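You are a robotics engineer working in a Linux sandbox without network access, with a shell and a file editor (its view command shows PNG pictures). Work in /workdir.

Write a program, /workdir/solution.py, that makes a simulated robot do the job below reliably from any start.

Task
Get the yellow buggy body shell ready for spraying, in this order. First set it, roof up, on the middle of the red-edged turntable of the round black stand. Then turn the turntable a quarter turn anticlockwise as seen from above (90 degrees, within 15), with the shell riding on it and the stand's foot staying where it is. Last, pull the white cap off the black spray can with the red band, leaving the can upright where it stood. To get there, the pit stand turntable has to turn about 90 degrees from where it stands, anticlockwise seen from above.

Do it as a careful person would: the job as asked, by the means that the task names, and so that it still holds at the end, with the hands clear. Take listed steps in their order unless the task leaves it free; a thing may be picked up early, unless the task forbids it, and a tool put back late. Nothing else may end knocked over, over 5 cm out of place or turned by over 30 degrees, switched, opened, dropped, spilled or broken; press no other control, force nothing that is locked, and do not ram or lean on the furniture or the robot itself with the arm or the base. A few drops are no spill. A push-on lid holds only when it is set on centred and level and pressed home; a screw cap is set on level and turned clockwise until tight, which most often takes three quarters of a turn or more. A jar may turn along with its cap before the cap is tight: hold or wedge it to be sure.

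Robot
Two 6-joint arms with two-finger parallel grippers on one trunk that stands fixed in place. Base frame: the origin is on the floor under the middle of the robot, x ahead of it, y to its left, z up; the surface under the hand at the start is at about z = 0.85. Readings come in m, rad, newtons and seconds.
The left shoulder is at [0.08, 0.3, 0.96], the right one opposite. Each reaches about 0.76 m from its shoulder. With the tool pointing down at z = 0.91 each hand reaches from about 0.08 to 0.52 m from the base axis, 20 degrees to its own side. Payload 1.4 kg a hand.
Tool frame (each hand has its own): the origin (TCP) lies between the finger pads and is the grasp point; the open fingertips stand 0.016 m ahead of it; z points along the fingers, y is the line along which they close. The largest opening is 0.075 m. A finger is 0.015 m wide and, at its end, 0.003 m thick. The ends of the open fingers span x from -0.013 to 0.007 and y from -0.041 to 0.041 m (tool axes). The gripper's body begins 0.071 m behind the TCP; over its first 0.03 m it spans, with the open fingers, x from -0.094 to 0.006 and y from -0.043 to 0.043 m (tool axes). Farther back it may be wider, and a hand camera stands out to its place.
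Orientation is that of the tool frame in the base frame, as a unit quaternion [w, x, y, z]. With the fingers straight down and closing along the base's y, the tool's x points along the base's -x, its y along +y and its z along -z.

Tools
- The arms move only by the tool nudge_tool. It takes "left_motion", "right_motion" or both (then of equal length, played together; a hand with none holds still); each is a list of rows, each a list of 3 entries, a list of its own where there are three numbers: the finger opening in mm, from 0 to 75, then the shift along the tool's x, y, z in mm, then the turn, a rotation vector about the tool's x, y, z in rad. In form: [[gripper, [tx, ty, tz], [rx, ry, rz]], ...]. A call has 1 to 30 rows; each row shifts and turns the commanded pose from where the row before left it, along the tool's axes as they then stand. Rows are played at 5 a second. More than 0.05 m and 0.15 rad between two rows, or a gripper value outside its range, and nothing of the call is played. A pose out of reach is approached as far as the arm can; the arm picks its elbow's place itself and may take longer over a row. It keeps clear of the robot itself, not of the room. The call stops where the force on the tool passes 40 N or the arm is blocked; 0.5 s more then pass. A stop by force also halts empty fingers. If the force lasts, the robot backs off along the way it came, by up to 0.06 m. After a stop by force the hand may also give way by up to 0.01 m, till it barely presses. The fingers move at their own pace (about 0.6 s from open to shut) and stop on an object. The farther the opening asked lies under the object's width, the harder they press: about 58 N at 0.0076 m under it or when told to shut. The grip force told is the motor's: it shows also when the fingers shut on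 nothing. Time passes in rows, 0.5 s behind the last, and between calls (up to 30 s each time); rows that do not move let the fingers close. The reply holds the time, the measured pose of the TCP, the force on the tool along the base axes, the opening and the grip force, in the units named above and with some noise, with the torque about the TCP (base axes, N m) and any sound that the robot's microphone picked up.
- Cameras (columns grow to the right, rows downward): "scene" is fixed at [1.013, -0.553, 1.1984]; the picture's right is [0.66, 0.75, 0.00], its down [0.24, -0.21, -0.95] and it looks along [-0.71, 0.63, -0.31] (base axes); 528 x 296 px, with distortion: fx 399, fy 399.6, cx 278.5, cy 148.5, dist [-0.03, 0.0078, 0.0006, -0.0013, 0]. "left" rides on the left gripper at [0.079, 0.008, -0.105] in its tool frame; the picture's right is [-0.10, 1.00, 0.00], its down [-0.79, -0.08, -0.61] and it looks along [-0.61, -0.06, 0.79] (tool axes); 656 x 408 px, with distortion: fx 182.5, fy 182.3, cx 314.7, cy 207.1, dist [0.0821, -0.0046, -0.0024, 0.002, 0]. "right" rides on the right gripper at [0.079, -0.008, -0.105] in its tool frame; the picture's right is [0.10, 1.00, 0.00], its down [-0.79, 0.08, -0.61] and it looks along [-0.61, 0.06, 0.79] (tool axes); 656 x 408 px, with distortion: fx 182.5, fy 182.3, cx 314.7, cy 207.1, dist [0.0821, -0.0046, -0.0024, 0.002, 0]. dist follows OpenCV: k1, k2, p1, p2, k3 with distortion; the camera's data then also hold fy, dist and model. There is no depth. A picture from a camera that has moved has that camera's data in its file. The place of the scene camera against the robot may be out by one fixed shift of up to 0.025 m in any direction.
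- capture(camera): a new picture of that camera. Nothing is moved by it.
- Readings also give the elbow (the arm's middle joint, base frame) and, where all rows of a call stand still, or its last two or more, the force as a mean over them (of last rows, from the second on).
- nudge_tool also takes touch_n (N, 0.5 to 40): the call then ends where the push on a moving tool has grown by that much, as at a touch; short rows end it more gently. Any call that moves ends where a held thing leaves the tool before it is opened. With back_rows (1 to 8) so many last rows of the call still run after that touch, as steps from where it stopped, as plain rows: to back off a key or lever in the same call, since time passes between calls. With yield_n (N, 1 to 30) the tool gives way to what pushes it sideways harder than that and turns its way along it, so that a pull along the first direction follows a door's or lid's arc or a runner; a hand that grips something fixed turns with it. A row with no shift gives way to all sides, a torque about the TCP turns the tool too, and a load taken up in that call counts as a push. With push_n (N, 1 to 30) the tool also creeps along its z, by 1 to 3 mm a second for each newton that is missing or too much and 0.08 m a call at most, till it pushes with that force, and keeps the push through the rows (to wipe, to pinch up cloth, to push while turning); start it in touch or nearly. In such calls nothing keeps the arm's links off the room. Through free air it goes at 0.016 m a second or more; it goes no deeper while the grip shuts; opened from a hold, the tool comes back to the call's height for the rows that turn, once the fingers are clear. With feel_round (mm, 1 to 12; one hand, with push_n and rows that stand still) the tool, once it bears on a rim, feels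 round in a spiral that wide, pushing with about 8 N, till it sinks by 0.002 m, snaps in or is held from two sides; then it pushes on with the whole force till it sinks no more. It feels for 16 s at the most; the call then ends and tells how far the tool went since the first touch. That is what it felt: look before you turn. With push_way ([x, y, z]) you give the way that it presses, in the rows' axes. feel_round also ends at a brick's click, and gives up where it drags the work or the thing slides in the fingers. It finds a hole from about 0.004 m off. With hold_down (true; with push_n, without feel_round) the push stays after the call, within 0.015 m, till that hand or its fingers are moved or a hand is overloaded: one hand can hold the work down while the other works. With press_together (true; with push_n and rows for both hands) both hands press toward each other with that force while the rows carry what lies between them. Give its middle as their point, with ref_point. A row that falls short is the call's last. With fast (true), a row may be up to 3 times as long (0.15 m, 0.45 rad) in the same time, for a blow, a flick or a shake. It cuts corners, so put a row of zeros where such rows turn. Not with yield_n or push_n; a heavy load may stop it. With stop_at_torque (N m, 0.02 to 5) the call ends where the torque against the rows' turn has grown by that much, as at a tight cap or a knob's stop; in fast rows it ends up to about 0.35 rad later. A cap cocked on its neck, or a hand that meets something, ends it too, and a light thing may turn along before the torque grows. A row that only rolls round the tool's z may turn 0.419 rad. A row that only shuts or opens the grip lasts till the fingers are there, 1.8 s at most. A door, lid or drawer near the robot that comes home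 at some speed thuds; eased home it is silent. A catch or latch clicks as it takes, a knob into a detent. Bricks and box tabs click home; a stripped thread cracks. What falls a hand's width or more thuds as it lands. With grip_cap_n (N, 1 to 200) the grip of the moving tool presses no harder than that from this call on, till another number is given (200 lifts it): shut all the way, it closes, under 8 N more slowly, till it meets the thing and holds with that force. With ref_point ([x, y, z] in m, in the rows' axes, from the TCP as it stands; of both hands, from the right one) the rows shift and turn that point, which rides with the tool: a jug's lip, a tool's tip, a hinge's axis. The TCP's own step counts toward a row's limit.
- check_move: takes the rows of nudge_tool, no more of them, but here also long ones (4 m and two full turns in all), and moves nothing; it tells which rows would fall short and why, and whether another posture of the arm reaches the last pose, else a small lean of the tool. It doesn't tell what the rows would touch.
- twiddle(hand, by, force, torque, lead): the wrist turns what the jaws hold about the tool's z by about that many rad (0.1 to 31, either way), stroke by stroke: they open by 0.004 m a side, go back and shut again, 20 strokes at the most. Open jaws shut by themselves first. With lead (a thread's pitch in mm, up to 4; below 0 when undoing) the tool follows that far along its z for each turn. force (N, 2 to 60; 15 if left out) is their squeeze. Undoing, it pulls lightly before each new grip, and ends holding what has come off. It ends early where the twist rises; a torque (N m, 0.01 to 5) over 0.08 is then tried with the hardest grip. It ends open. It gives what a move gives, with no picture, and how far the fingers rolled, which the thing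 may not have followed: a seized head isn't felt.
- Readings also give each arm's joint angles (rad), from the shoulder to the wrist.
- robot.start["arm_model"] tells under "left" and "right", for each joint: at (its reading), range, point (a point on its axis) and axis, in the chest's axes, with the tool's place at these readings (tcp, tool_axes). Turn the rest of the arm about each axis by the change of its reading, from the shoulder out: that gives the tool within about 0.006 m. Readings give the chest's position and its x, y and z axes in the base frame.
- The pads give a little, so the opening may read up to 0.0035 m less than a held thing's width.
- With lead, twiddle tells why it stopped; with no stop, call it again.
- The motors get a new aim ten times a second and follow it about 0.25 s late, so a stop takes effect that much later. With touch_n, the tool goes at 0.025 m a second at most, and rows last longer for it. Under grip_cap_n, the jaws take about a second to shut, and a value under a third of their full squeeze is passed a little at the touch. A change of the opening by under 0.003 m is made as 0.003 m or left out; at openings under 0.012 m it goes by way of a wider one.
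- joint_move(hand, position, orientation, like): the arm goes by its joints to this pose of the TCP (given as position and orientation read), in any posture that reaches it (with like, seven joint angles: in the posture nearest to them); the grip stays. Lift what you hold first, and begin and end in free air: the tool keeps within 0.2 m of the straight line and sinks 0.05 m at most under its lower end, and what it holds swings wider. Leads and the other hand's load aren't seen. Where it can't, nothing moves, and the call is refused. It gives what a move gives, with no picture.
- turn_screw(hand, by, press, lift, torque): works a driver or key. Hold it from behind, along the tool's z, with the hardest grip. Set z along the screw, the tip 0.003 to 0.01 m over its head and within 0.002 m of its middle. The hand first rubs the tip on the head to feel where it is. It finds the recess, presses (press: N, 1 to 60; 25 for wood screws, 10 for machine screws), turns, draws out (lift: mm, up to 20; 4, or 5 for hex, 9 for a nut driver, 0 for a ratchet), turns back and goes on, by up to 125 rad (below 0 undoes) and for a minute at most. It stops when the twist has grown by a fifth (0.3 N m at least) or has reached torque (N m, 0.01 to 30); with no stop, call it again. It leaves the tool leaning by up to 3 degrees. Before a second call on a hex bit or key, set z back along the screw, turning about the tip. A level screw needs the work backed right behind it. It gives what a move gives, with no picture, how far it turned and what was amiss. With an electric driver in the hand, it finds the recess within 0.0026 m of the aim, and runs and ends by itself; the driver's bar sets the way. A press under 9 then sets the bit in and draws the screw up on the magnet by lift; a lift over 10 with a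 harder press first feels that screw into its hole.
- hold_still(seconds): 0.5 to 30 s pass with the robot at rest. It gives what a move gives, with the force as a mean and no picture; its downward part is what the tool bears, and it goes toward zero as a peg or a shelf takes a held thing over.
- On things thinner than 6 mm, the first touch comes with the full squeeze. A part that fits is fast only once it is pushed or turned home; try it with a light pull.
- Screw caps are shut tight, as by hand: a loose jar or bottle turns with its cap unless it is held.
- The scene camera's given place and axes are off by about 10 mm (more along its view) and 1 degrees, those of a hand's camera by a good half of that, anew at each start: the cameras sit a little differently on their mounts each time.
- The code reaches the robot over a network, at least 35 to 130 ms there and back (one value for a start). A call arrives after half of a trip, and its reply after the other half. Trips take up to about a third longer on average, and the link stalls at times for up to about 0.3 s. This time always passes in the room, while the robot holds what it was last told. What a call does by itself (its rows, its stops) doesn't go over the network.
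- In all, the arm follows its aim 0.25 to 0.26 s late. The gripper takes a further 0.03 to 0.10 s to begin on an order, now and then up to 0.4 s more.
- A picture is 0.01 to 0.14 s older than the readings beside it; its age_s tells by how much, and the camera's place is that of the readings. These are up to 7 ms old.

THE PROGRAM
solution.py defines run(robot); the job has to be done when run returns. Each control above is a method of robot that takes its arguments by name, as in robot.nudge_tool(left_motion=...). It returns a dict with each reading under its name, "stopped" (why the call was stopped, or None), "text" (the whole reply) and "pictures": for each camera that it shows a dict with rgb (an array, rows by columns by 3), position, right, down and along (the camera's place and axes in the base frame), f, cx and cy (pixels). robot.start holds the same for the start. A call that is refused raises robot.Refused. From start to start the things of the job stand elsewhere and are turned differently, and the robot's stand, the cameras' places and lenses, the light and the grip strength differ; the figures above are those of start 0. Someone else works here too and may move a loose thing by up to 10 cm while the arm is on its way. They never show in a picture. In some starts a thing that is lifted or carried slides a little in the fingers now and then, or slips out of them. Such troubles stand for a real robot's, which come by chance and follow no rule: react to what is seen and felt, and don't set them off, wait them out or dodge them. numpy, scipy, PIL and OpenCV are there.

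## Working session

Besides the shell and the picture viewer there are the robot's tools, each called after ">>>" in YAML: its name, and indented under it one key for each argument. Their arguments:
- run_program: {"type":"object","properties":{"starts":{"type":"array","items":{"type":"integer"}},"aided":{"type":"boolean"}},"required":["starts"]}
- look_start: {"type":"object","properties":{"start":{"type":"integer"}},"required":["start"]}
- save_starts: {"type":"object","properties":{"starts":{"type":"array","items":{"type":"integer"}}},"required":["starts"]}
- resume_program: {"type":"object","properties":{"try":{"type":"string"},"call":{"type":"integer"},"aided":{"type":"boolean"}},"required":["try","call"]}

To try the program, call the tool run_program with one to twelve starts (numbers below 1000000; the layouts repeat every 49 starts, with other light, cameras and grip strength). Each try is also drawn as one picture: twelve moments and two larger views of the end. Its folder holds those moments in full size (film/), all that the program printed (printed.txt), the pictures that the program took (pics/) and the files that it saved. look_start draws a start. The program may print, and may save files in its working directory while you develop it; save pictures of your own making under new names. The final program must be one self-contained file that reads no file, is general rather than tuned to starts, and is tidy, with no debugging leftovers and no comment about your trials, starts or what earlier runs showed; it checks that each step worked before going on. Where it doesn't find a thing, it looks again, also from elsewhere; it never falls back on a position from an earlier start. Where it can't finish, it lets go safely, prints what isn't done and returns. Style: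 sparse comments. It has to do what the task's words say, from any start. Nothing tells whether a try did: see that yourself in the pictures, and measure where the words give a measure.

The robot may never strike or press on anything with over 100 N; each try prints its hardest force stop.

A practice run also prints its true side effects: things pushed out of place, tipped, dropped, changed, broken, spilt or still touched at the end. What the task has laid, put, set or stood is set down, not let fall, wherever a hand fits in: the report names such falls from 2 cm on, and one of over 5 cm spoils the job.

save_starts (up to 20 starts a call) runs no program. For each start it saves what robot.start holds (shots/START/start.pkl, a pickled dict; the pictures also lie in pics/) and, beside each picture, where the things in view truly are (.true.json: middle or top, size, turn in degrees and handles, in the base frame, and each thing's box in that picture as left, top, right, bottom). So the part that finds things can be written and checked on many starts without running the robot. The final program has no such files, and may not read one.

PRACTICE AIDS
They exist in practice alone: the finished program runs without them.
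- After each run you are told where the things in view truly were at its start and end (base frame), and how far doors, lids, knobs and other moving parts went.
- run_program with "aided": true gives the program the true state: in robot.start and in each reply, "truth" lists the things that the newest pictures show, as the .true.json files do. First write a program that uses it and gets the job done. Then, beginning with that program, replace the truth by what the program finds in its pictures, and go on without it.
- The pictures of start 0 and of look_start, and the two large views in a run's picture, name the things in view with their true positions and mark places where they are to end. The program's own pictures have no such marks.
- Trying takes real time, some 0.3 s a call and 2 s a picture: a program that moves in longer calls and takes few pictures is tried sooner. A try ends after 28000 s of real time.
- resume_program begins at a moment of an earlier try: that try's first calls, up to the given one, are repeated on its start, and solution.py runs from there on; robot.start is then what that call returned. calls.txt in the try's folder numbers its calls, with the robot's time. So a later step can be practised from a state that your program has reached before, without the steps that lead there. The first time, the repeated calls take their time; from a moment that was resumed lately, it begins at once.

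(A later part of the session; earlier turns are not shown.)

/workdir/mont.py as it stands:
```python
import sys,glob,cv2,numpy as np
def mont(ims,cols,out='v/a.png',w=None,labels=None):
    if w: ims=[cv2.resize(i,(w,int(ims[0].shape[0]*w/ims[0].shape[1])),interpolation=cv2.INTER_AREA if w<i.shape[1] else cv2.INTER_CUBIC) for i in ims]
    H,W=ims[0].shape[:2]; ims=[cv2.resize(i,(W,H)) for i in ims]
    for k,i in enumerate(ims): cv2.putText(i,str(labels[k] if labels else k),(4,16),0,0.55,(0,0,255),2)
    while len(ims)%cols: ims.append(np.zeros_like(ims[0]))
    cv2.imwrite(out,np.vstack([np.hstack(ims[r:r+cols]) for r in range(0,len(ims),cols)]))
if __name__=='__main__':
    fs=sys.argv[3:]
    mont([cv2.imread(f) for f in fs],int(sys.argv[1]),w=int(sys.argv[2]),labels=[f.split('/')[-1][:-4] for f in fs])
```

```bash
cd /workdir; cut -c1-220 runs/024_start9/log.txt | head -120
```

```text
===== the bench is not surveyed 0.0
#0 look left lev True err [-2.5  3.6  3.3] [  0.    0.  -10.1]
  spot can [0.4398 0.2495 0.8501] 0.0 | err [ 2.8 -5.5] 0.0 tilt 0
#1 look right lev True err [-5.6  5.   6. ] [  0.    0.  -12.5]
  spot can [0.4303 0.2601 0.8506] 0.0 | err [-6.7  5.1] 0.0 tilt 0
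  spot stand [ 0.5116 -0.0457  0.8499] 4.7 | err [-8.4  4.3] 4.7 tilt 0
  spot shell [ 0.5365 -0.2356  0.85  ] 99.6 | err [-5.5  6.4] -0.4 tilt 0
===== the shell is not set on the turntable 21.4
#2 look right lev True err [-7.   1.9  5.1] [  0.    0.  -16.9]
  spot stand [ 0.5131 -0.0389  0.85  ] 1.7 | err [-6.9 11.1] 1.7 tilt 0
  spot can [0.4317 0.267  0.8508] 0.0 | err [-5.3 12. ] 0.0 tilt 0
#3 look right lev True err [-5.5  4.   6.1] [  0.   0. -13.]
  spot shell [ 0.5426 -0.2409  0.85  ] 100.1 | err [0.6 1.1] 0.1 tilt 0
plan [14. 52.] None
#4 look left lev True err [-0.7  4.1  3.5] [  0.    0.  -15.5]
  spot stand [ 0.5176 -0.0592  0.8499] -3.0 | err [-2.4 -9.2] -3.0 tilt 0
#5 look right lev True err [-1.   1.   6.5] [ 0.  0. -5.]
  spot shell [ 0.5377 -0.2444  0.8509] 99.7 | err [-4.3 -2.4] -0.3 tilt 0
pregrasp share 0.96 shift [-2.5  5.5  0.9] -0.4
pinched right t 54.7 p [ 0.5405 -0.2553  0.8963] lead [-23.8  -4.7 -13.1] F [ 0.8 -0.3  1.3] op 0.0414 
#6 look right lev True err [-6.9  6.7  6.6] [  0.    0.  -47.3]
#7 look left lev True err [-0.7  4.1  3.4] [ -4.5  20.3 -15.6]
  watch op 0.0414 share 0.09 [[19, 35], [17, 19]] stand [-0.2 -0.4] miss [ 8.2  2.  -2. ] [ 0.1 -0.7 -0.1] | true [ 4.6  0.1 34.9] tilt 11 yaw -0.4
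TROUBLE the shell is not seen in the hand
DUMP 1
#8 look right lev True err [-5.5 -0.6  3.3] [  0.    0.  -22.7]
  spot stand MISS
#9 look right lev True err [-7.   0.3  3.5] [  0.    0.  -19.7]
  spot stand [ 0.5124 -0.0438  0.8498] -178.4 | err [-7.6  6.2] -178.4 tilt 0
  spot can [0.433  0.2647 0.8501] 0.0 | err [-4.   9.7] 0.0 tilt 0
#10 look right lev True err [-5.1  2.8  5.7] [  0.    0.  -14.9]
  spot shell [ 0.5457 -0.2374  0.85  ] 101.1 | err [-1.3 -0.4] 0.1 tilt 0
plan None drag
#11 look right lev True err [-0.5  1.4  4.2] [  0.    0.  -21.9]
  spot shell [ 0.5477 -0.2408  0.8505] 101.0 | err [ 0.7 -3.8] -0.0 tilt 0
pregrasp share 0.68 shift [-3.7 -1.3  0.5] -0.1
pinched right t 116.2 p [ 0.5574 -0.2522  0.8973] lead [-85.6  27.7 -29. ] F [-6.   1.2 -2.7] op 0.0 
pinched right t 126.8 p [ 0.5511 -0.253   0.8998] lead [-72.9  26.6 -28.9] F [-3.9  1.6 -2.5] op 0.0 
TROUBLE the fingers missed the cabin
DUMP 2
#12 look right lev False err [-5.3 -0.4  3.4] [  0.    0.  -27.2]
  spot stand MISS
#13 look right lev False err [-5.3 -0.4  3.4] [  0.    0.  -27.2]
  spot stand MISS
#14 look right lev True err [-2.3 -1.   2.8] [  0.    0.  -18.3]
  spot stand [ 0.5113 -0.0535  0.8498] -1.3 | err [-8.7 -3.5] -1.3 tilt 0
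  spot can MISS
#15 look right lev True err [-6.1  2.7  3.5] [  0.    0.  -19.3]
  spot shell MISS
#16 look right lev False err [-6.1  2.7  3.5] [  0.    0.  -19.3]
  spot shell MISS
#17 look right lev True err [-2.2 -1.7  2.6] [ 0.   0.  -5.3]
  spot shell [ 0.5388 -0.2374  0.85  ] 100.0 | err [-8.2 -0.4] -1.0 tilt 0
plan None drag
#18 look right lev True err [-3.8  7.9  5.4] [  0.    0.  -14.5]
  spot shell [ 0.5413 -0.2378  0.8504] 101.1 | err [-5.7 -0.8] 0.1 tilt 0
pregrasp share 0.44 shift [-0.8 -2.5  0.4] 1.1
pinched right t 196.1 p [ 0.5451 -0.2515  0.9022] lead [-77.   26.8 -30.4] F [2.9 1.5 3.4] op 0.0 
pinched right t 204.1 p [ 0.5432 -0.2523  0.8904] lead [-75.8  23.  -23. ] F [-0.2  0.2  0.8] op 0.0407 
dragged right t 210.4 p [ 0.5609 -0.2393  0.9056] lead [0. 0. 0.] F [ 1.5 -0.3  1.4] op 0.0223 stopped in row 28 (right hand): the held thing left the tool; the commanded pose is now the measured one
#19 look right lev True err [-6.2  0.8  5. ] [  0.    0.  -16.3]
  spot stand [ 0.5131 -0.0414  0.8495] 2.3 | err [-6.9  8.6] 2.3 tilt 0
  spot can MISS
#20 look right lev True err [-5.4  5.   6. ] [  0.    0.  -13.4]
  spot shell [ 0.5542 -0.2354  0.85  ] 147.3 | err [2.2 3.6] 0.3 tilt 0
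#21 look right lev True err [-4.9  2.7  6.1] [  0.    0.  -12.5]
  spot shell [ 0.5494 -0.2373  0.85  ] 148.0 | err [-2.6  1.7] 1.0 tilt 0
plan [  49. -128.] None
#22 look left lev True err [-0.9  4.5  2.3] [ -4.5  20.3 -19.2]
  spot stand [ 0.5112 -0.0363  0.85  ] -3.6 | err [-8.8 13.7] -3.6 tilt 0
#23 look right lev True err [-5.6  7.2  5.2] [  0.    0.  -13.6]
  spot shell [ 0.5532 -0.2337  0.8507] 147.4 | err [1.2 5.3] 0.4 tilt 0
pregrasp share 0.8 shift [-1.4 -5.1  0.7] -0.6
pinched right t 245.9 p [ 0.5626 -0.2393  0.8913] lead [-1.9 -0.5 -4.3] F [-0.8 -0.3  0.9] op 0.0443 
#24 look right lev True err [-5.7 -0.2  4.5] [  0.    0.  -20.1]
#25 look left lev True err [-0.8  4.6  2.4] [ -2.7  15.1 -18.5]
  watch op 0.0443 share 0.86 [[20, 36], [15, 18]] stand [ 0.  -0.9] miss [-3.   7.2  1.8] [-0.6  0.9  2.6] | true [-1.  -1.7  4.5] tilt 1 yaw 0.5
above [ 0.1 -0.1  7.5]
down2 [-0.7 -0.8  0.5]
#26 look right lev True err [-7.1  0.9  4.7] [  0.    0.  -20.1]
  spot shell [ 0.5091 -0.0446  0.902 ] -127.6 | err [-6.9 10.4] -0.6 tilt 0
  spot stand [ 0.5123 -0.0404  0.8499] -0.6 | err [-7.7  9.6] -0.6 tilt 0
counts [[7, 13], [15, 15]] dyaw -3.1
  spot can [0.4314 0.2662 0.8508] 0.0 | err [-5.6 11.2] 0.0 tilt 0
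OFFSET [-5.3 -0. ]
TRUE OFFSET [-6.4  0.2] rel 53 tilt 0
===== the turntable is not turned 267.6
REST 89.8
costs 7.410773803773356 7.610893482488676 True
push right [ 52. -30. -30. -15.  -0.  15.  30.  45.  45.  45.]
#27 look right lev True err [-8.3  5.8  5.3] [  0.    0.  -11.2]
  push err [ 0.6 -0.3 -2.3] F [0.4 1.5 1.4] finger at 141.3
  push err [ 1.  -0.7 -1. ] F [ 1.   2.1 -0.6] finger at 155.7
  push err [-0.1 -0.4 -1. ] F [ 3.2  4.7 -1.2] finger at 170.2
  push err [-0.4 -0.1 -0.3] F [ 2.3  3.4 -0.3] finger at -175.4
  push err [-1.2 -0.2 -0.5] F [ 1.   2.7 -1.9] finger at -161.0
  push err [-1.8 -1.2  0.2] F [-6.7 -2.2  1.7] finger at -146.6
  push err [-1.2 -0.4 -0.1] F [-5.5 -0.1  0.9] finger at -134.8
#28 look right lev True err [-7.   1.1  5. ] [  0.    0.  -16.7]
  spot shell [ 0.5193 -0.0436  0.902 ] -39.3 | err [-5.7 11.4] 0.7 tilt 0
  spot stand [ 0.5134 -0.0398  0.85  ] 89.4 | err [-6.6 10.2] -0.9 tilt 0
counts [[8, 15], [16, 18]] dyaw -1.4
  spot can [0.4312 0.2652 0.8518] 0.0 | err [-5.8 10.2] 0.0 tilt 0
OFFSET [-6.9 -0.8]
TRUE OFFSET [-7.   0.6] rel 50 tilt 0
REST 1.6
===== the cap is not off the can 304.1
#29 look right lev True err [-5.5 -2.6  3. ] [  0.    0.  -21.6]
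  spot can [0.4206 0.2629 0.8507] 0.0 | err [-16.4   7.9] 0.0 tilt 0
#30 look left lev True err [-2.9  3.8  3.7] [-2.7 15.1 -8.1]
  spot can MISS
TROUBLE the can could not be measured
DUMP 3
#31 look right lev True err [-4.6 -2.6  3.6] [  0.    0.  -22.1]
  spot can [0.4222 0.2627 0.8503] 0.0 | err [-14.8   7.7] 0.0 tilt 0
#32 look left lev True err [-2.8  3.8  3.8] [-2.7 15.1 -7.7]
  spot can MISS
#33 look left lev True err [-0.6  2.2  3.3] [-2.7 15.1 -5.6]
  spot can [0.4353 0.2628 0.8507] 0.0 | err [-1.7  7.8] 0.0 tilt 0
holds [-38.  87.  74.]
```

```bash
cd /workdir; cut -c1-220 runs/024_start9/log.txt | tail -n +121; cat dev/weave.py; cat dev/base.py; cat dev/sv.py
```

```text
#34 look right lev False err [-4.6 -2.6  3.6] [  0.    0.  -22.1]
  spot can [0.4156 0.2608 0.85  ] 0.0 | err [-21.4   5.8] 0.0 tilt 0
track [-6.7 -1.9] lean [ 0.9 -0.1]
#35 look right lev False err [-4.6 -2.6  3.6] [  0.    0.  -22.1]
  spot can [0.4159 0.2599 0.85  ] 0.0 | err [-21.1   4.9] 0.0 tilt 0
track [ 0.3 -0.9] lean [0.9 0.1]
TROUBLE the left arm finds no free way
DUMP 4
#36 look right lev True err [-4.5 -2.7  4. ] [  0.    0.  -23.8]
  spot can [0.4237 0.2617 0.8499] 0.0 | err [-13.3   6.7] 0.0 tilt 0
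#37 look left lev True err [-2.7  3.7  3.5] [-15.8  15.   -8.3]
  spot can MISS
#38 look left lev True err [-0.5  2.5  3.3] [-15.8  15.   -4.3]
  spot can [0.4235 0.2637 0.8506] -0.0 | err [-13.5   8.7] -0.0 tilt 0
holds [-38.  87.  74.]
#39 look right lev False err [-4.5 -2.7  4. ] [  0.    0.  -23.8]
  spot can [0.4152 0.2597 0.85  ] 0.0 | err [-21.8   4.7] 0.0 tilt 0
track [-8.5 -2. ] lean [1.  0.2]
#40 look right lev False err [-4.5 -2.7  4. ] [  0.    0.  -23.8]
  spot can [0.4151 0.2595 0.85  ] 0.0 | err [-21.9   4.5] 0.0 tilt 0
track [-0.1 -0.2] lean [0.9 0. ]
TROUBLE the left arm finds no free way
DUMP 5
#41 look right lev True err [-4.5 -2.7  3.9] [  0.    0.  -23.9]
  spot can [0.4237 0.2621 0.8496] -0.0 | err [-13.3   7.1] -0.0 tilt 0
#42 look left lev True err [-2.9  3.7  3.5] [-15.7  13.1  -8. ]
  spot can MISS
#43 look left lev True err [-0.6  2.5  3.3] [-15.7  13.1  -4.7]
  spot can [0.4236 0.2619 0.8506] -0.0 | err [-13.4   6.9] -0.0 tilt 0
holds [-38.  87.  74.]
#44 look right lev False err [-4.5 -2.7  3.9] [  0.    0.  -23.9]
  spot can [0.4149 0.2603 0.85  ] 0.0 | err [-22.1   5.3] 0.0 tilt 0
track [-8.7 -1.8] lean [ 0.8 -0.4]
#45 look right lev False err [-4.5 -2.7  3.9] [  0.    0.  -23.9]
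  spot can [0.4156 0.2602 0.85  ] 0.0 | err [-21.4   5.2] 0.0 tilt 0
track [ 0.6 -0.1] lean [ 0.8 -0. ]
TROUBLE the left arm finds no free way
DUMP 6
TABLE = 0.85
CELL = 0.002
WEAVE = np.array([[80.4, -27.3], [27.3, 80.4]])


def weave(view, pose, P, seen, blur):
    """On a level grid of points: the two waves of the mat's check, and how surely they are there."""
    px = view.project(P, pose)
    seen = (seen & view.inside(px)).astype(np.float32)
    smooth = lambda a, s: cv2.GaussianBlur(a.astype(np.float32), (0, 0), s / CELL)
    flat = sample(view.gray, px)
    detail = (flat - smooth(flat * seen, 0.005) / (smooth(seen, 0.005) + 1e-6)) * seen
    energy = np.sqrt(smooth(detail ** 2, blur)) + 0.02
    phases = [2 * np.pi * P[..., :2] @ k for k in WEAVE]
    Z = [(smooth(detail * np.cos(a), blur) - 1j * smooth(detail * np.sin(a), blur)) / energy for a in phases]
    return Z, np.clip((np.minimum(abs(Z[0]), abs(Z[1])) - 0.15) / 0.15, 0, 1) * seen


def grid(x, y, z=TABLE):
    X, Y = np.meshgrid(x, y, indexing="ij")
    return np.dstack([X, Y, np.full_like(X, z)])


MAT_X, MAT_Y = np.arange(0.2, 0.9, CELL), np.arange(-0.75, 0.65, CELL)
CELLS = grid(MAT_X, MAT_Y)


def on_map(P):
    """Column and row of points in a map of the cells."""
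    return (P[..., 1::-1] - [MAT_Y[0], MAT_X[0]]) / CELL


def weave_terms(view, pose, reach, blur, lag):
    """Phase drift of the mat's check between pairs of places, as seen from this pose."""
    half = min(reach * (pose[2, 3] - TABLE), 0.36)
    g = np.arange(-half, half, CELL)
    P = grid(pose[0, 3] + g, pose[1, 3] + g)
    Z, trust = weave(view, pose, P, np.hypot(g[:, None], g) < half, blur)
    every = (slice(None, None, 3),) * 2
    d, trust = (P - pose[:3, 3])[every], trust[every]
    slide = np.stack([np.cross(e, d) for e in np.eye(3)] + [np.broadcast_to(UP, d.shape)], -2)
    slide = slide[..., :2] - slide[..., 2:] * (d[..., :2] / d[..., 2:])[..., None, :]
    n = max(1, round(lag / CELL / 3))
    rows = []
    for k, z in zip(WEAVE, Z):
        z, J = z[every], slide @ k
        for a, b in ((np.s_[n:, :], np.s_[:-n, :]), (np.s_[:, n:], np.s_[:, :-n])):
            w = trust[a] * trust[b]
            m = w > 0
            rows.append(np.column_stack([(J[a] - J[b])[m], np.angle(z[a] * z[b].conj())[m] / (2 * np.pi), w[m]]))
    return np.concatenate(rows), trust.sum() * (3 * CELL) ** 2


def level(view, pose):
    """The camera's true tilt, heading and height, from the check of the mat; and the area that told it."""
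    pose, done = pose.copy(), np.zeros(4)
    prior = np.diag(1 / np.array([0.06, 0.06, 0.06, 0.012]) ** 2)
    for reach, blur, lag in [(1.6, 0.006, 0.006)] * 2 + [(2.2, 0.007, 0.012)] * 2 + [(2.8, 0.009, 0.03)] * 2 + [(2.8, 0.009, 0.06)] * 2:
        rows, area = weave_terms(view, pose, reach, blur, lag)
        J, drift, w = rows[:, :4], rows[:, 4], rows[:, 5]
        spread = 0.012 * np.sqrt(lag / 0.001)
        step = np.zeros(4)
        for _ in range(4):
            k = w / (1 + ((drift - J @ step) / (2 * spread)) ** 2) / spread ** 2 / 30
            step = np.linalg.solve((J.T * k) @ J + prior, (J.T * k) @ drift - prior @ done)
        done += step
        pose = frame(rot(step[:3]) @ pose[:3, :3], pose[:3, 3] + UP * step[3])
    return pose, area
import sys,pickle,json,glob,os,time
import numpy as np, cv2
from copy import copy
from functools import partial, cached_property
from itertools import product
from scipy.spatial.distance import cdist
from scipy.ndimage import gaussian_filter1d, binary_fill_holes
from scipy.spatial import cKDTree
sys.path.insert(0,'/workdir')
from mont import mont
for _f in ["kin","cam","weave","edges","hand","body","things","arm","bench","plan"]: exec(open(f'/workdir/dev/{_f}.py').read())
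np.set_printoptions(precision=4,suppress=True,linewidth=200)
def start(i): return pickle.load(open(f'/workdir/shots/{i}/start.pkl','rb'))
def things(i):
    T={}
    for c in ['scene','left','right']:
        for t in json.load(open(f'/workdir/shots/{i}/pics/000_{c}.true.json'))['things']: T.setdefault(t['name'],t)
    return T
def loadpic(f):
    d=json.load(open(f[:-4]+'.json')); d['rgb']=cv2.imread(f)[...,::-1].copy(); return d
def top(v,c,half=0.15,res=0.0005,z=0.85,pose=None):
    g=np.arange(-half,half,res); Y,X=np.meshgrid(c[1]-g,c[0]-g)
    return sample(v.rgb,v.project(np.dstack([X,Y,0*X+z]),pose))[...,::-1].copy()
def pose_of(r, side):
    w, x, y, z = r[side + "_orientation"]
    return frame(Rotation.from_quat([x, y, z, w]).as_matrix(), r[side + "_position"])
def nominal(side):
    s=1 if side=='left' else -1
    return frame(Rotation.from_matrix(np.array([[-0.098*s,-0.7872,-0.6088],[0.9952,-0.0775*s,-0.0605*s],[0,-0.6118,0.791]])).as_matrix(),[0.079,0.008*s,-0.105])
def things(i):
    T={}
    for c in ['scene','left','right']:
        for t in json.load(open(f'/workdir/shots/{i}/pics/000_{c}.true.json'))['things']: T.setdefault(t['name'],t)
    T.setdefault('pit stand',{'centre':T['pit stand top']['top']})
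    return T
def overlay(v,sets,size=(520,400),pad=24,gamma=0.7,focus=None):
    q=np.vstack(sets) if focus is None else focus; q=q[v.inside(q,-30)]; c=(q.max(0)+q.min(0))/2; s=min(np.array(size)/(np.ptp(q,axis=0)+pad)); h=np.array(size)/2
    im=cv2.warpAffine((255*(v.rgb[...,::-1]/255.)**gamma).astype(np.uint8),np.array([[s,0,h[0]-s*c[0]],[0,s,h[1]-s*c[1]]]),size,flags=cv2.INTER_CUBIC)
    for k,px in enumerate(sets):
        for u in (px-c)*s+h: cv2.circle(im,tuple(int(round(a)) for a in u),1,[(0,255,0),(255,255,0),(255,0,255),(0,255,255),(255,0,0)][k%5],-1)
    return im[::-1,::-1].copy()
class Fake:
    def __init__(s,i): s.start=start(i)
def world(i):
    r=Fake(i); latest=dict(r.start); L=Arm(r,'left',latest); R=Arm(r,'right',latest); L.other,R.other=R,L
    for A in (L,R): A.turn_error=np.eye(3); A.shift_error=np.zeros(3)
    t=things(i); B=Bench(); st=t['pit stand']['centre']
    B.things['stand']=lying([*st[:2],0],TABLE); B.things['can']=lying([*t['red spray paint can']['centre'][:2],0],TABLE)
    B.things['shell']=lying([*t['buggy body shell']['centre'][:2],np.radians(t['buggy body shell']['yaw']-90)],TABLE); B.left_end=st[1]+.39
    X,Y=CELLS[...,0]-st[0],CELLS[...,1]-st[1]
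    rect=lambda x0,x1,y0,y1:(X>x0)&(X<x1)&(Y>y0)&(Y<y1)
    B.bare=rect(-.175,.3,-.65,.39)&~rect(.135,1,-.5,-.27)&~rect(.09,.16,-.04,.15)&~rect(.13,1,.17,1)&~rect(.18,1,-.14,-.085)
    for n in B.things: B.eyes[n]=B.things[n][:3,3]+[-.18,0,.2]; B.bare&=~B.footprint(n,.006,True)
    for A in (L,R): A.latest[A.side+'_position']=[.33,A.kin.base[1],1.11]
    return B,L,R
def sights(run):
    d=glob.glob(f'/workdir/runs/{run}*')[0]; Z=pickle.load(open(d+'/sights.pkl','rb'))
    fs=[f for f in sorted(glob.glob(d+'/pics/*.png')) if 'scene' not in f and not os.path.basename(f).startswith('000')]
    class L:
        def __len__(s): return len(Z)
        def __getitem__(s,k):
            z=Z[k]; v=View(loadpic(fs[k])); si=Sight(v,z['pose'],cv2.dilate(paint(v,hand_parts(z['opening']),z['mount']),np.ones((7,7))),z['levelled']); si.z=z; return si
    return L()
def whole(si,sets=(),gamma=0.75):
    im=(255*(si.view.rgb[...,::-1]/255.)**gamma).astype(np.uint8).copy()
    for k,px in enumerate(sets):
        for u in px: cv2.circle(im,tuple(int(round(a)) for a in u),1,[(0,255,0),(255,255,0),(255,0,255),(0,255,255),(255,0,0)][k%5],-1)
    return im[::-1,::-1].copy()
def true_pose(si,name):
    t=si.z['truth']
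    if name=='shell': t=t['buggy body shell']; return lying([*t['centre'][:2],np.radians(t['yaw']-90)],t['centre'][2]-.022)
    if name=='can': t=t['red spray paint can']; return lying([*t['centre'][:2],0],t['centre'][2]-.089)
    t=t['pit stand turntable']; return lying([*t['centre'][:2],np.radians(t['now'])],TABLE)
def replay(run,i,upto=None):
    B,L,R=world(i); B.bare[:]=False; B.left_end=.3; Z=sights(run)
    for k in range(upto or len(Z)):
        si=Z[k]; B.note(si,keep=si.z['side']=='right')
    return B,L,R
def barepic(B,extra=()):
    im=np.dstack([B.bare*120]*3).astype(np.uint8)
    for n,T in B.things.items(): im[...,2][B.footprint(n,0)]=255
    for P in extra:
        for p in P: cv2.circle(im,(int((p[1]-MAT_Y[0])/CELL),int((p[0]-MAT_X[0])/CELL)),1,(0,255,0),-1)
    return im[::-1,::-1].copy()
def restore(run,tag):
    d=glob.glob(f'/workdir/runs/{run}*')[0]; z=pickle.load(open(f'{d}/dump_{tag}.pkl','rb')); B,L,R=world(int(d.split('start')[1])%49)
    B.__dict__.update(z['bench']); L.latest.update(z['latest'])
    for A in (L,R): A.__dict__.update(z[A.side])
    return B,L,R,z
exec(open('dev/base.py').read())
run,name=sys.argv[1:3]; Z=sights(run); ks=[int(a) for a in sys.argv[3:]]; ims=[]
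for k in ks:
    si=Z[k]
    try: sets=[si.project(apply(true_pose(si,n),OUTLINES[n])) for n in name.split(',') if n!='-']
    except KeyError: sets=[]
    ims.append(whole(si,sets))
mont(ims,2 if len(ks)<7 else 3,labels=ks,w=780 if len(ks)<7 else 560)
```

```bash
cd /workdir; cut -c1-220 runs/024_start18/log.txt | head -70; cat dev/kin.py dev/cam.py dev/hand.py dev/body.py dev/edges.py
```

```text
===== the bench is not surveyed 0.0
#0 look left lev True err [ 3.   1.1 -1.2] [ 0.   0.  -6.4]
  spot can [0.5001 0.2887 0.8504] -0.0 | err [-0.9 -5.3] -0.0 tilt 0
#1 look right lev True err [ 3.7  0.9 -4.7] [ 0.   0.  -4.6]
  spot can [0.5081 0.3035 0.852 ] 0.0 | err [7.1 9.5] 0.0 tilt 0
  spot stand MISS
  spot shell [ 0.6411 -0.1686  0.85  ] -40.1 | err [11.1  6.4] -0.1 tilt 0
#2 look right lev True err [ 3.9  0.5 -4.6] [ 0.   0.  -5.4]
  spot stand [0.6308 0.1094 0.8498] 7.1 | err [10.8  9.4] 7.1 tilt 0
===== the shell is not set on the turntable 22.6
#3 look right lev True err [ 2.7  3.3 -4.1] [ 0.   0.  -6.4]
  spot stand [0.6209 0.106  0.8501] 0.0 | err [0.9 6. ] 0.0 tilt 0
  spot can [0.5021 0.2996 0.8498] -0.0 | err [1.1 5.6] -0.0 tilt 0
#4 look right lev True err [ 3.7  1.3 -4.2] [ 0.   0.  -4.7]
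  spot shell [ 0.634  -0.1728  0.85  ] -39.7 | err [4.  2.2] 0.3 tilt 0
plan [62. 40.] None
#5 look left lev True err [3.4 0.9 0.7] [  0.    0.  -10.1]
  spot stand [0.6177 0.098  0.8497] -177.8 | err [-2.3 -2. ] -177.8 tilt 0
#6 look right lev False err [ 3.7  1.3 -4.2] [ 0.   0.  -4.7]
  spot shell [ 0.6373 -0.1725  0.8468] -37.9 | err [7.3 2.5] 2.1 tilt 0
pregrasp share 0.55 shift [ 2.4  2.4 -3.2] 1.8
pinched right t 53.6 p [ 0.6279 -0.1655  0.8901] lead [-1.8 -0.3 -6.4] F [-0.4 -0.2  0.9] op 0.0389 
pinched right t 61.6 p [ 0.629  -0.1652  0.8895] lead [ -4.8  -4.  -21.8] F [1.4 2.  6.5] op 0.0373 
#7 look right lev True err [ 3.4  4.9 -1.8] [ 0.   0.  -6.5]
#8 look left lev True err [3.3 0.9 0.6] [ 3.2  8.  -9.8]
  watch op 0.0126 share 0.56 [[9, 14], [16, 18]] stand [0.3 1.5] miss [-12.4   2.5  -4.6] [-0.6 -4.6 -1. ] | true [-16.2  -3.8  -8.2] tilt 5 yaw -4.7
TROUBLE the shell is not seen in the hand
DUMP 1
#9 look right lev True err [ 1.6  5.1 -4.2] [ 0.   0.  -4.6]
  spot stand MISS
#10 look right lev True err [ 2.9  4.2 -3.5] [ 0.   0.  -5.8]
  spot stand MISS
#11 look right lev True err [ 2.7  2.5 -5.3] [ 0.  0. -8.]
  spot stand MISS
#12 look right lev True err [ 4.3  0.6 -4.3] [ 0.   0.  -6.1]
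  spot stand MISS
#13 look left lev True err [ 3.   0.8 -1.1] [ 3.2  8.  -8.2]
  spot stand [0.621  0.1045 0.85  ] 1.1 | err [1.  4.5] 1.5 tilt 0
#14 look right lev True err [ 2.7  3.2 -4.6] [ 0.   0.  -7.4]
  spot stand MISS
#15 look right lev True err [ 2.4  3.  -5.1] [ 0.  0. -6.]
  spot stand MISS
#16 look right lev True err [ 3.4  3.1 -2.7] [ 0.   0.  -6.3]
  spot stand MISS
#17 look right lev True err [ 4.1  0.3 -4.3] [ 0.   0.  -6.2]
  spot stand MISS
#18 look left lev True err [ 2.9  0.8 -1. ] [ 3.2  8.  -8.2]
  spot stand [0.6209 0.1035 0.85  ] 1.4 | err [0.9 3.5] 1.8 tilt 0
#19 look right lev True err [ 2.7  3.2 -4.5] [ 0.   0.  -7.1]
  spot stand MISS
#20 look right lev True err [ 2.4  3.1 -5.2] [ 0.  0. -6.]
  spot stand MISS
TROUBLE the stand could not be measured
DUMP 2
#21 look right lev True err [ 2.8  3.3 -4.2] [ 0.   0.  -7.2]
  spot stand MISS
#22 look right lev True err [ 2.3  3.1 -5. ] [ 0.  0. -6.]
  spot stand MISS
#23 look right lev True err [ 3.4  3.2 -2.5] [ 0.   0.  -6.2]
  spot stand MISS
#24 look right lev True err [ 4.1  0.4 -4.2] [ 0.   0.  -6.1]
  spot stand MISS
#25 look left lev True err [ 2.9  0.9 -0.9] [ 3.2  8.  -7.7]
  spot stand [0.6206 0.104  0.85  ] 0.6 | err [0.6 4. ] 1.0 tilt 0
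#26 look right lev True err [ 2.8  3.1 -4.4] [ 0.   0.  -7.3]
  spot stand MISS
#27 look right lev True err [ 2.4  3.  -5.1] [ 0.   0.  -5.9]
  spot stand MISS
#28 look right lev True err [ 3.6  3.2 -2.6] [ 0.   0.  -6.3]
  spot stand MISS
import numpy as np
from scipy.spatial.transform import Rotation

UP = np.array([0.0, 0.0, 1.0])
STIFFNESS = np.array([80, 80, np.inf, 80, 10, 10, 10])


def unit(v):
    v = np.asarray(v, float)
    return v / np.linalg.norm(v)


def rot(v):
    return Rotation.from_rotvec(v).as_matrix()


def rotvec(R):
    return Rotation.from_matrix(R).as_rotvec()


def rotz(a):
    c, s = np.cos(a), np.sin(a)
    return np.array([[c, -s, 0], [s, c, 0], [0, 0, 1.0]])


def wrap(a):
    return (a + np.pi) % (2 * np.pi) - np.pi


def frame(R=None, p=None):
    T = np.eye(4)
    if R is not None:
        T[:3, :3] = R
    if p is not None:
        T[:3, 3] = p
    return T


def inv(T):
    return frame(T[:3, :3].T, -T[:3, :3].T @ T[:3, 3])


def apply(T, P):
    return np.asarray(P) @ T[:3, :3].T + T[:3, 3]


def shifted(T, v):
    return frame(T[:3, :3], T[:3, 3] + np.asarray(v))


def yaw(T):
    return np.arctan2(T[1, 0], T[0, 0])


def across(A, B):
    return np.hypot(*(A[:2, 3] - B[:2, 3]))


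class Kinematics:
    """Closed-form model of one arm, taken from the robot's own description of it."""

    def __init__(self, model, chest):
        self.at = np.array(model["at"])
        self.range = np.array(model["range"])
        P = apply(chest, model["point"])
        A = np.array(model["axis"]) @ chest[:3, :3].T
        tcp = apply(chest, model["tcp"])
        axes = chest[:3, :3] @ np.array(model["tool_axes"]).T
        self.base = np.array([P[0, 0], P[0, 1], P[1, 2]])
        side = unit(A[1])
        ahead = np.cross(side, UP)
        self.azimuth = np.arctan2(ahead[1], ahead[0])
        wrist = P[6] + A[6] * np.dot(P[5] - P[6], A[6])
        self.lead = np.dot(P[1] - self.base, ahead)
        links = [P[3] - P[1], P[4] - P[3], wrist - P[4]]
        self.length = np.array([np.hypot(v @ ahead, v[2]) for v in links])
        self.offset = (tcp - wrist) @ axes
        self.sign = np.array([np.sign(A[0, 2]), 1, 0, 1, 1, np.sign(A[5] @ ahead), np.sign(A[6] @ axes[:, 2])])
        pitch = [np.arctan2(v @ ahead, v[2]) for v in links]
        self.bend = wrap(self._split(axes, self.azimuth)[0] - pitch[2])
        _, swing, roll = self._split(axes, self.azimuth)
        self.zero = np.array([self.azimuth, pitch[0], 0, pitch[1] - pitch[0], wrap(pitch[2] - pitch[1]), swing, roll])

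    @staticmethod
    def _split(R, azimuth):
        M = rotz(-azimuth) @ R
        pitch = np.arctan2(M[0, 2], M[2, 2]) % (2 * np.pi)
        swing = np.arcsin(np.clip(M[1, 2], -1, 1))
        return pitch, swing, np.arctan2(M[1, 0], M[1, 1])

    def solve(self, T):
        """Joint angles for a tool pose and their least distance (rad) from a limit; below 0 if out of reach."""
        w = T[:3, 3] - T[:3, :3] @ self.offset - self.base
        azimuth = np.arctan2(w[1], w[0])
        pitch, swing, roll = self._split(T[:3, :3], azimuth)
        pitch -= self.bend
        a, b, c = self.length
        r = np.hypot(w[0], w[1]) - self.lead - c * np.sin(pitch)
        h = w[2] - c * np.cos(pitch)
        cos_elbow = (r * r + h * h - a * a - b * b) / (2 * a * b)
        elbow = np.arccos(np.clip(cos_elbow, -1, 1))
        upper = np.arctan2(r, h) - np.arctan2(b * np.sin(elbow), a + b * np.cos(elbow))
        angles = np.array([azimuth, upper, 0, elbow, pitch - upper - elbow, swing, roll])
        q = self.at + self.sign * wrap(angles - self.zero)
        room = np.delete(np.minimum(q - self.range[:, 0], self.range[:, 1] - q), 2).min()
        return q, min(room, 5 * (np.hypot(w[0], w[1]) - 0.16), elbow - 0.25 if cos_elbow < 1 else 0.75 - cos_elbow)

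    def links(self, q):
        """Places of shoulder, elbow, wrist pitch joint and wrist centre, and the joints' plain angles."""
        g = self.zero + self.sign * (np.asarray(q) - self.at)
        ahead, pitch = rotz(g[0])[:, 0], np.cumsum(g[[1, 3, 4]])[:, None]
        steps = self.length[:, None] * (ahead * np.sin(pitch) + UP * np.cos(pitch))
        return np.cumsum([self.base + ahead * self.lead, *steps], axis=0), g

    def tool(self, q):
        places, g = self.links(q)
        R = rotz(g[0]) @ rot([0, g[[1, 3, 4]].sum() + self.bend, 0]) @ rot([-g[5], 0, 0]) @ rotz(g[6])
        return frame(R, places[-1] + R @ self.offset)

    def bearing(self, T, force):
        """The pose to command so that the soft joints rest at T and exert this force there."""
        q = self.solve(T)[0]
        lever = np.array([self.tool(q + e * 1e-5)[:3, 3] - self.tool(q)[:3, 3] for e in np.eye(7)]) / 1e-5
        return self.tool(q + lever @ force / STIFFNESS) @ inv(self.tool(q)) @ T
class View:
    """One picture with its lens; pose maps camera axes (right, down, along) into the base frame."""

    def __init__(self, pic):
        self.rgb = np.ascontiguousarray(pic["rgb"])
        self.gray = np.log(self.rgb.astype(np.float32).mean(2) + 8)
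        self.f = np.array([pic["f"], pic.get("fy", pic["f"])])
        self.c = np.array([pic["cx"], pic["cy"]])
        self.dist = np.array(pic.get("dist", np.zeros(5)), float)
        R = Rotation.from_matrix(np.column_stack([pic["right"], pic["down"], pic["along"]])).as_matrix()
        self.pose = frame(R, pic["position"])
        self.size = np.array(self.rgb.shape[1::-1])
        corners = np.array([[0, 0], [0, 1], [1, 0], [1, 1]]) * self.size
        self.limit = 1.1 * (self.normal(corners) ** 2).sum(-1).max()

    def _distort(self, x, y):
        k1, k2, p1, p2, k3 = self.dist
        r2 = x * x + y * y
        g = 1 + r2 * (k1 + r2 * (k2 + r2 * k3))
        return x * g + 2 * p1 * x * y + p2 * (r2 + 2 * x * x), y * g + p1 * (r2 + 2 * y * y) + 2 * p2 * x * y

    def normal(self, px):
        goal = (np.asarray(px, float) - self.c) / self.f
        n = goal.copy()
        for _ in range(25):
            n += 0.7 * (goal - np.stack(self._distort(n[..., 0], n[..., 1]), -1))
        return n

    def project(self, P, pose=None):
        """Pixels of points; those behind or far beside the camera land outside the picture."""
        C = apply(inv(self.pose if pose is None else pose), P)
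        z = np.maximum(C[..., 2], 1e-4)
        x, y = C[..., 0] / z, C[..., 1] / z
        shrink = np.sqrt(np.minimum(1, self.limit / (x * x + y * y + 1e-12)))
        return np.stack(self._distort(x * shrink, y * shrink), -1) * self.f + self.c

    def rays(self, px, pose=None):
        n = self.normal(px)
        return np.concatenate([n, np.ones_like(n[..., :1])], -1) @ (self.pose if pose is None else pose)[:3, :3].T

    def on_plane(self, px, z, pose=None):
        o = (self.pose if pose is None else pose)[:3, 3]
        d = self.rays(px, pose)
        return o + d * ((z - o[2]) / np.minimum(d[..., 2:], -1e-3))

    def inside(self, px, margin=2):
        return ((px >= margin) & (px <= self.size - 1 - margin)).all(-1)


def sample(image, px, border=0):
    px = np.asarray(px, np.float32)
    flat = px.reshape(-1, 2)
    pad = 256 - len(flat) % 256
    grid = np.concatenate([flat, np.zeros((pad, 2), np.float32)]).reshape(-1, 256, 2)
    out = cv2.remap(image, grid, None, cv2.INTER_LINEAR, borderMode=cv2.BORDER_CONSTANT, borderValue=border)
    return out.reshape((-1,) + image.shape[2:])[:len(flat)].reshape(px.shape[:-1] + image.shape[2:])
FINGER = np.array([[6.5, 1.7, 16.0], [5.1, 7.7, -11.0], [6.1, 22.9, -50.6], [7.6, 22.2, -57.2],
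                   [0.5, 1.0, 17.3], [-7.3, 0.0, 12.6], [-38.9, 1.6, -23.0]]) / 1000
FINGER_EDGES = [(0, 1, 5, 1), (1, 2, 14, 1), (2, 3, 3, 1), (4, 5, 3, -1), (5, 6, 12, -1)]
FINGER_ROOT = np.array([[8, 0, -70], [8, 25, -70], [-70, 0, -62], [-70, 25, -66]]) / 1000


def box(x, y, z):
    return np.array([[a, b, c] for a in x for b in y for c in z], float)


def hand_parts(opening):
    """Convex pieces of a gripper, in its tool frame."""
    finger = np.vstack([FINGER, FINGER_ROOT]) + [0, opening / 2, 0]
    rail = box((-0.094, 0.008), (-0.055, 0.055), (-0.059, -0.1))
    motor = box((-0.08, -0.008), (-0.036, 0.036), (-0.1, -0.17))
    return [finger, finger * [1, -1, 1], rail, motor]


def paint(view, parts, pose, mask=None, zoom=1):
    if mask is None:
        mask = np.zeros(view.size[::-1] * zoom, np.uint8)
    for P in parts:
        px = (view.project(P, pose) + 0.5) * zoom - 0.5
        cv2.fillConvexPoly(mask, cv2.convexHull(np.round(px * 8).astype(np.int32)), 1, shift=3)
    return mask


def finger_outline(view, opening, mount):
    P, D = [], []
    for s in (1, -1):
        for a, b, n, way in FINGER_EDGES:
            d = FINGER[b] - FINGER[a]
            P.append((FINGER[a] + d * (np.arange(n)[:, None] + 0.5) / n + [0, opening / 2, 0]) * [1, s, 1])
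            D.append(np.tile(d * [s, 1, s] * way, (n, 1)))
    P, D = np.vstack(P), np.vstack(D)
    px = view.project(P, mount)
    along = view.project(P + 0.01 * D, mount) - px
    return P, px, along[:, ::-1] * [1, -1] / np.linalg.norm(along, axis=1, keepdims=True)


def fit_mount(shots, mount):
    """Where the camera really sits on the hand, from the outline of the open fingers in its pictures."""
    dark = [-np.log(cv2.GaussianBlur(v.rgb.astype(np.float32).mean(2), (0, 0), 0.5) + 12) for v, _ in shots]
    g = np.arange(-0.02, 0.0201, 0.002)
    shifts = np.stack(np.meshgrid(g, g, g), -1).reshape(-1, 3)
    score = 0
    for (view, opening), image in zip(shots, dark):
        P, _, n = finger_outline(view, opening, mount)
        px = view.project(P - shifts[:, None], mount)
        score += np.clip(sample(image, px - 2.5 * n) - sample(image, px + 2.5 * n), -0.3, 0.6).mean(1)
    x = np.r_[shifts[score.argmax()], 0, 0, 0]
    for span in (5, 4, 3, 3):
        found = []
        for (view, opening), image in zip(shots, dark):
            P, px, n = finger_outline(view, opening, nudge(mount, x))
            d, height = find_edges(image, px, n, span, 1.0)
            found.append((P, px + n * d[:, None], n, np.clip(height / 0.5, 0, 1)))
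        P, goal, n, w = (np.concatenate(a) for a in zip(*found))
        x, r = fit_step(lambda x: view.project(P, nudge(mount, x)), x, goal, n, w, [0.006] * 3 + [0.006] * 3, 1.0)
    return nudge(mount, x), np.mean((abs(r) < 1) & (w > 0.3))
def strung(a, b, gap):
    a, b = np.array(a, float), np.array(b, float)
    return a + (b - a) * np.linspace(0, 1, int(np.ceil(np.linalg.norm((b - a)[:3]) / gap)) + 1)[:, None]


def beads(*corners, gap=6):
    """Balls (x, y, z, radius, given in mm) along a line through these corners."""
    return np.vstack([strung(a, b, gap) for a, b in zip(corners, corners[1:])]) / 1000


FINGER_BALLS = np.vstack([
    beads((-6, 1, 12, 1), (0, 1, 16, 1), (5, 1, 15, 1), (3, 4, -11, 4), gap=4),
    beads((3, 4, -11, 4), (0, 16, -50, 7)), beads((0, 3, -11, 3), (2, 4, -52, 4), gap=10),
    beads((-6, 1, 12, 1), (-37, 3, -23, 3), gap=4), beads((-37, 3, -23, 3), (-58, 4, -42, 4), (-88, 5, -53, 5)),
    beads((-14, 5, -14, 5), (-26, 10, -48, 11), gap=10)])
BODY_BALLS = np.vstack([beads((-2, y, -69, 10), (-84, y, -69, 10), gap=14) for y in (-38, -13, 13, 38)]
                       + [beads((-44, 0, -95, 31), (-44, 0, -175, 31), gap=20), beads((-82, -12, -88, 14), (-82, 12, -88, 14), gap=12),
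                          beads((-15, 0, -124, 6), (80, 0, -117, 9), gap=12), beads((84, -8, -112, 15), (84, 8, -112, 15), gap=16)])


def moved(T, balls):
    return np.column_stack([apply(T, balls[:, :3]), balls[:, 3]])


def hand_balls(T, opening):
    finger = FINGER_BALLS + [0, opening / 2, 0, 0]
    return moved(T, np.vstack([finger, finger * [1, -1, 1, 1], BODY_BALLS]))


def arm_balls(joints):
    _, elbow, pitch, wrist = joints
    motor = wrist + 0.065 * unit(wrist - pitch)
    u = np.linspace(0, 1, 7)[:, None]
    return np.column_stack([np.vstack([elbow + (pitch - elbow) * u, pitch + (motor - pitch) * u]), np.full(14, 0.04)])
def nudge(T, x):
    return frame(rot(x[3:6]) @ T[:3, :3], T[:3, 3] + x[:3])


def slopes(image, px, normal, span, soft):
    t = np.arange(-span - 2, span + 2.01, 0.5)
    tangent = normal[:, ::-1] * [1, -1]
    line = px[:, None] + normal[:, None] * t[:, None]
    profile = sum(sample(image, line + s * tangent[:, None]) for s in (-1, 0, 1)) / 3
    return t[3:-3], -gaussian_filter1d(profile, 2 * soft, axis=1, order=1)[:, 3:-3] * 5 * soft


def crests(t, drop, span):
    i = 1 + np.argmax((drop * (1 - 0.4 * (t / span) ** 2))[:, 1:-1], axis=1)
    a, b, c = (drop[np.arange(len(drop)), i + k] for k in (-1, 0, 1))
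    return t[i] + 0.25 * np.clip((a - c) / np.minimum(a - 2 * b + c, -1e-9), -1, 1), b


def find_edges(image, px, normal, span, soft=0.8):
    """Along each outward normal: offset (px) and height of the clearest drop of the image."""
    return crests(*slopes(image, px, normal, span, soft), span)


def find_line(image, px, normal, span):
    """The same for one straight edge of any colours through all the points."""
    t, drop = slopes(image, px, normal, span, 0.8)
    return crests(t, np.tile(abs(np.median(drop, axis=0)).mean(-1), (len(px), 1)), span)


def fit_step(pixels, x, goal, normal, weight, sigma, scale):
    """Robust Gauss-Newton: the parameters, near 0 by sigma, that bring pixels(x) onto the edges at goal."""
    across = lambda x: ((pixels(x) - goal) * normal).sum(1)
    r = across(x)
    J = np.column_stack([(across(x + e * 1e-5) - r) / 1e-5 for e in np.eye(len(x))])
    prior = np.diag(1 / np.asarray(sigma) ** 2)
    step = np.zeros(len(x))
    for _ in range(6):
        w = weight / (1 + ((r + J @ step) / scale) ** 2) ** 2 / scale ** 2
        step = -np.linalg.solve((J.T * w) @ J + prior, (J.T * w) @ r + prior @ x)
    return x + step, r + J @ step
```

```bash
cd /workdir; python3 dev/sv.py 024_start9 shell,stand 5 6 7 11 15 18; cp v/a.png v/b.png; python3 dev/sv.py 024_start18 shell,stand 6 7 8 9
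```

```text
(no output)
```

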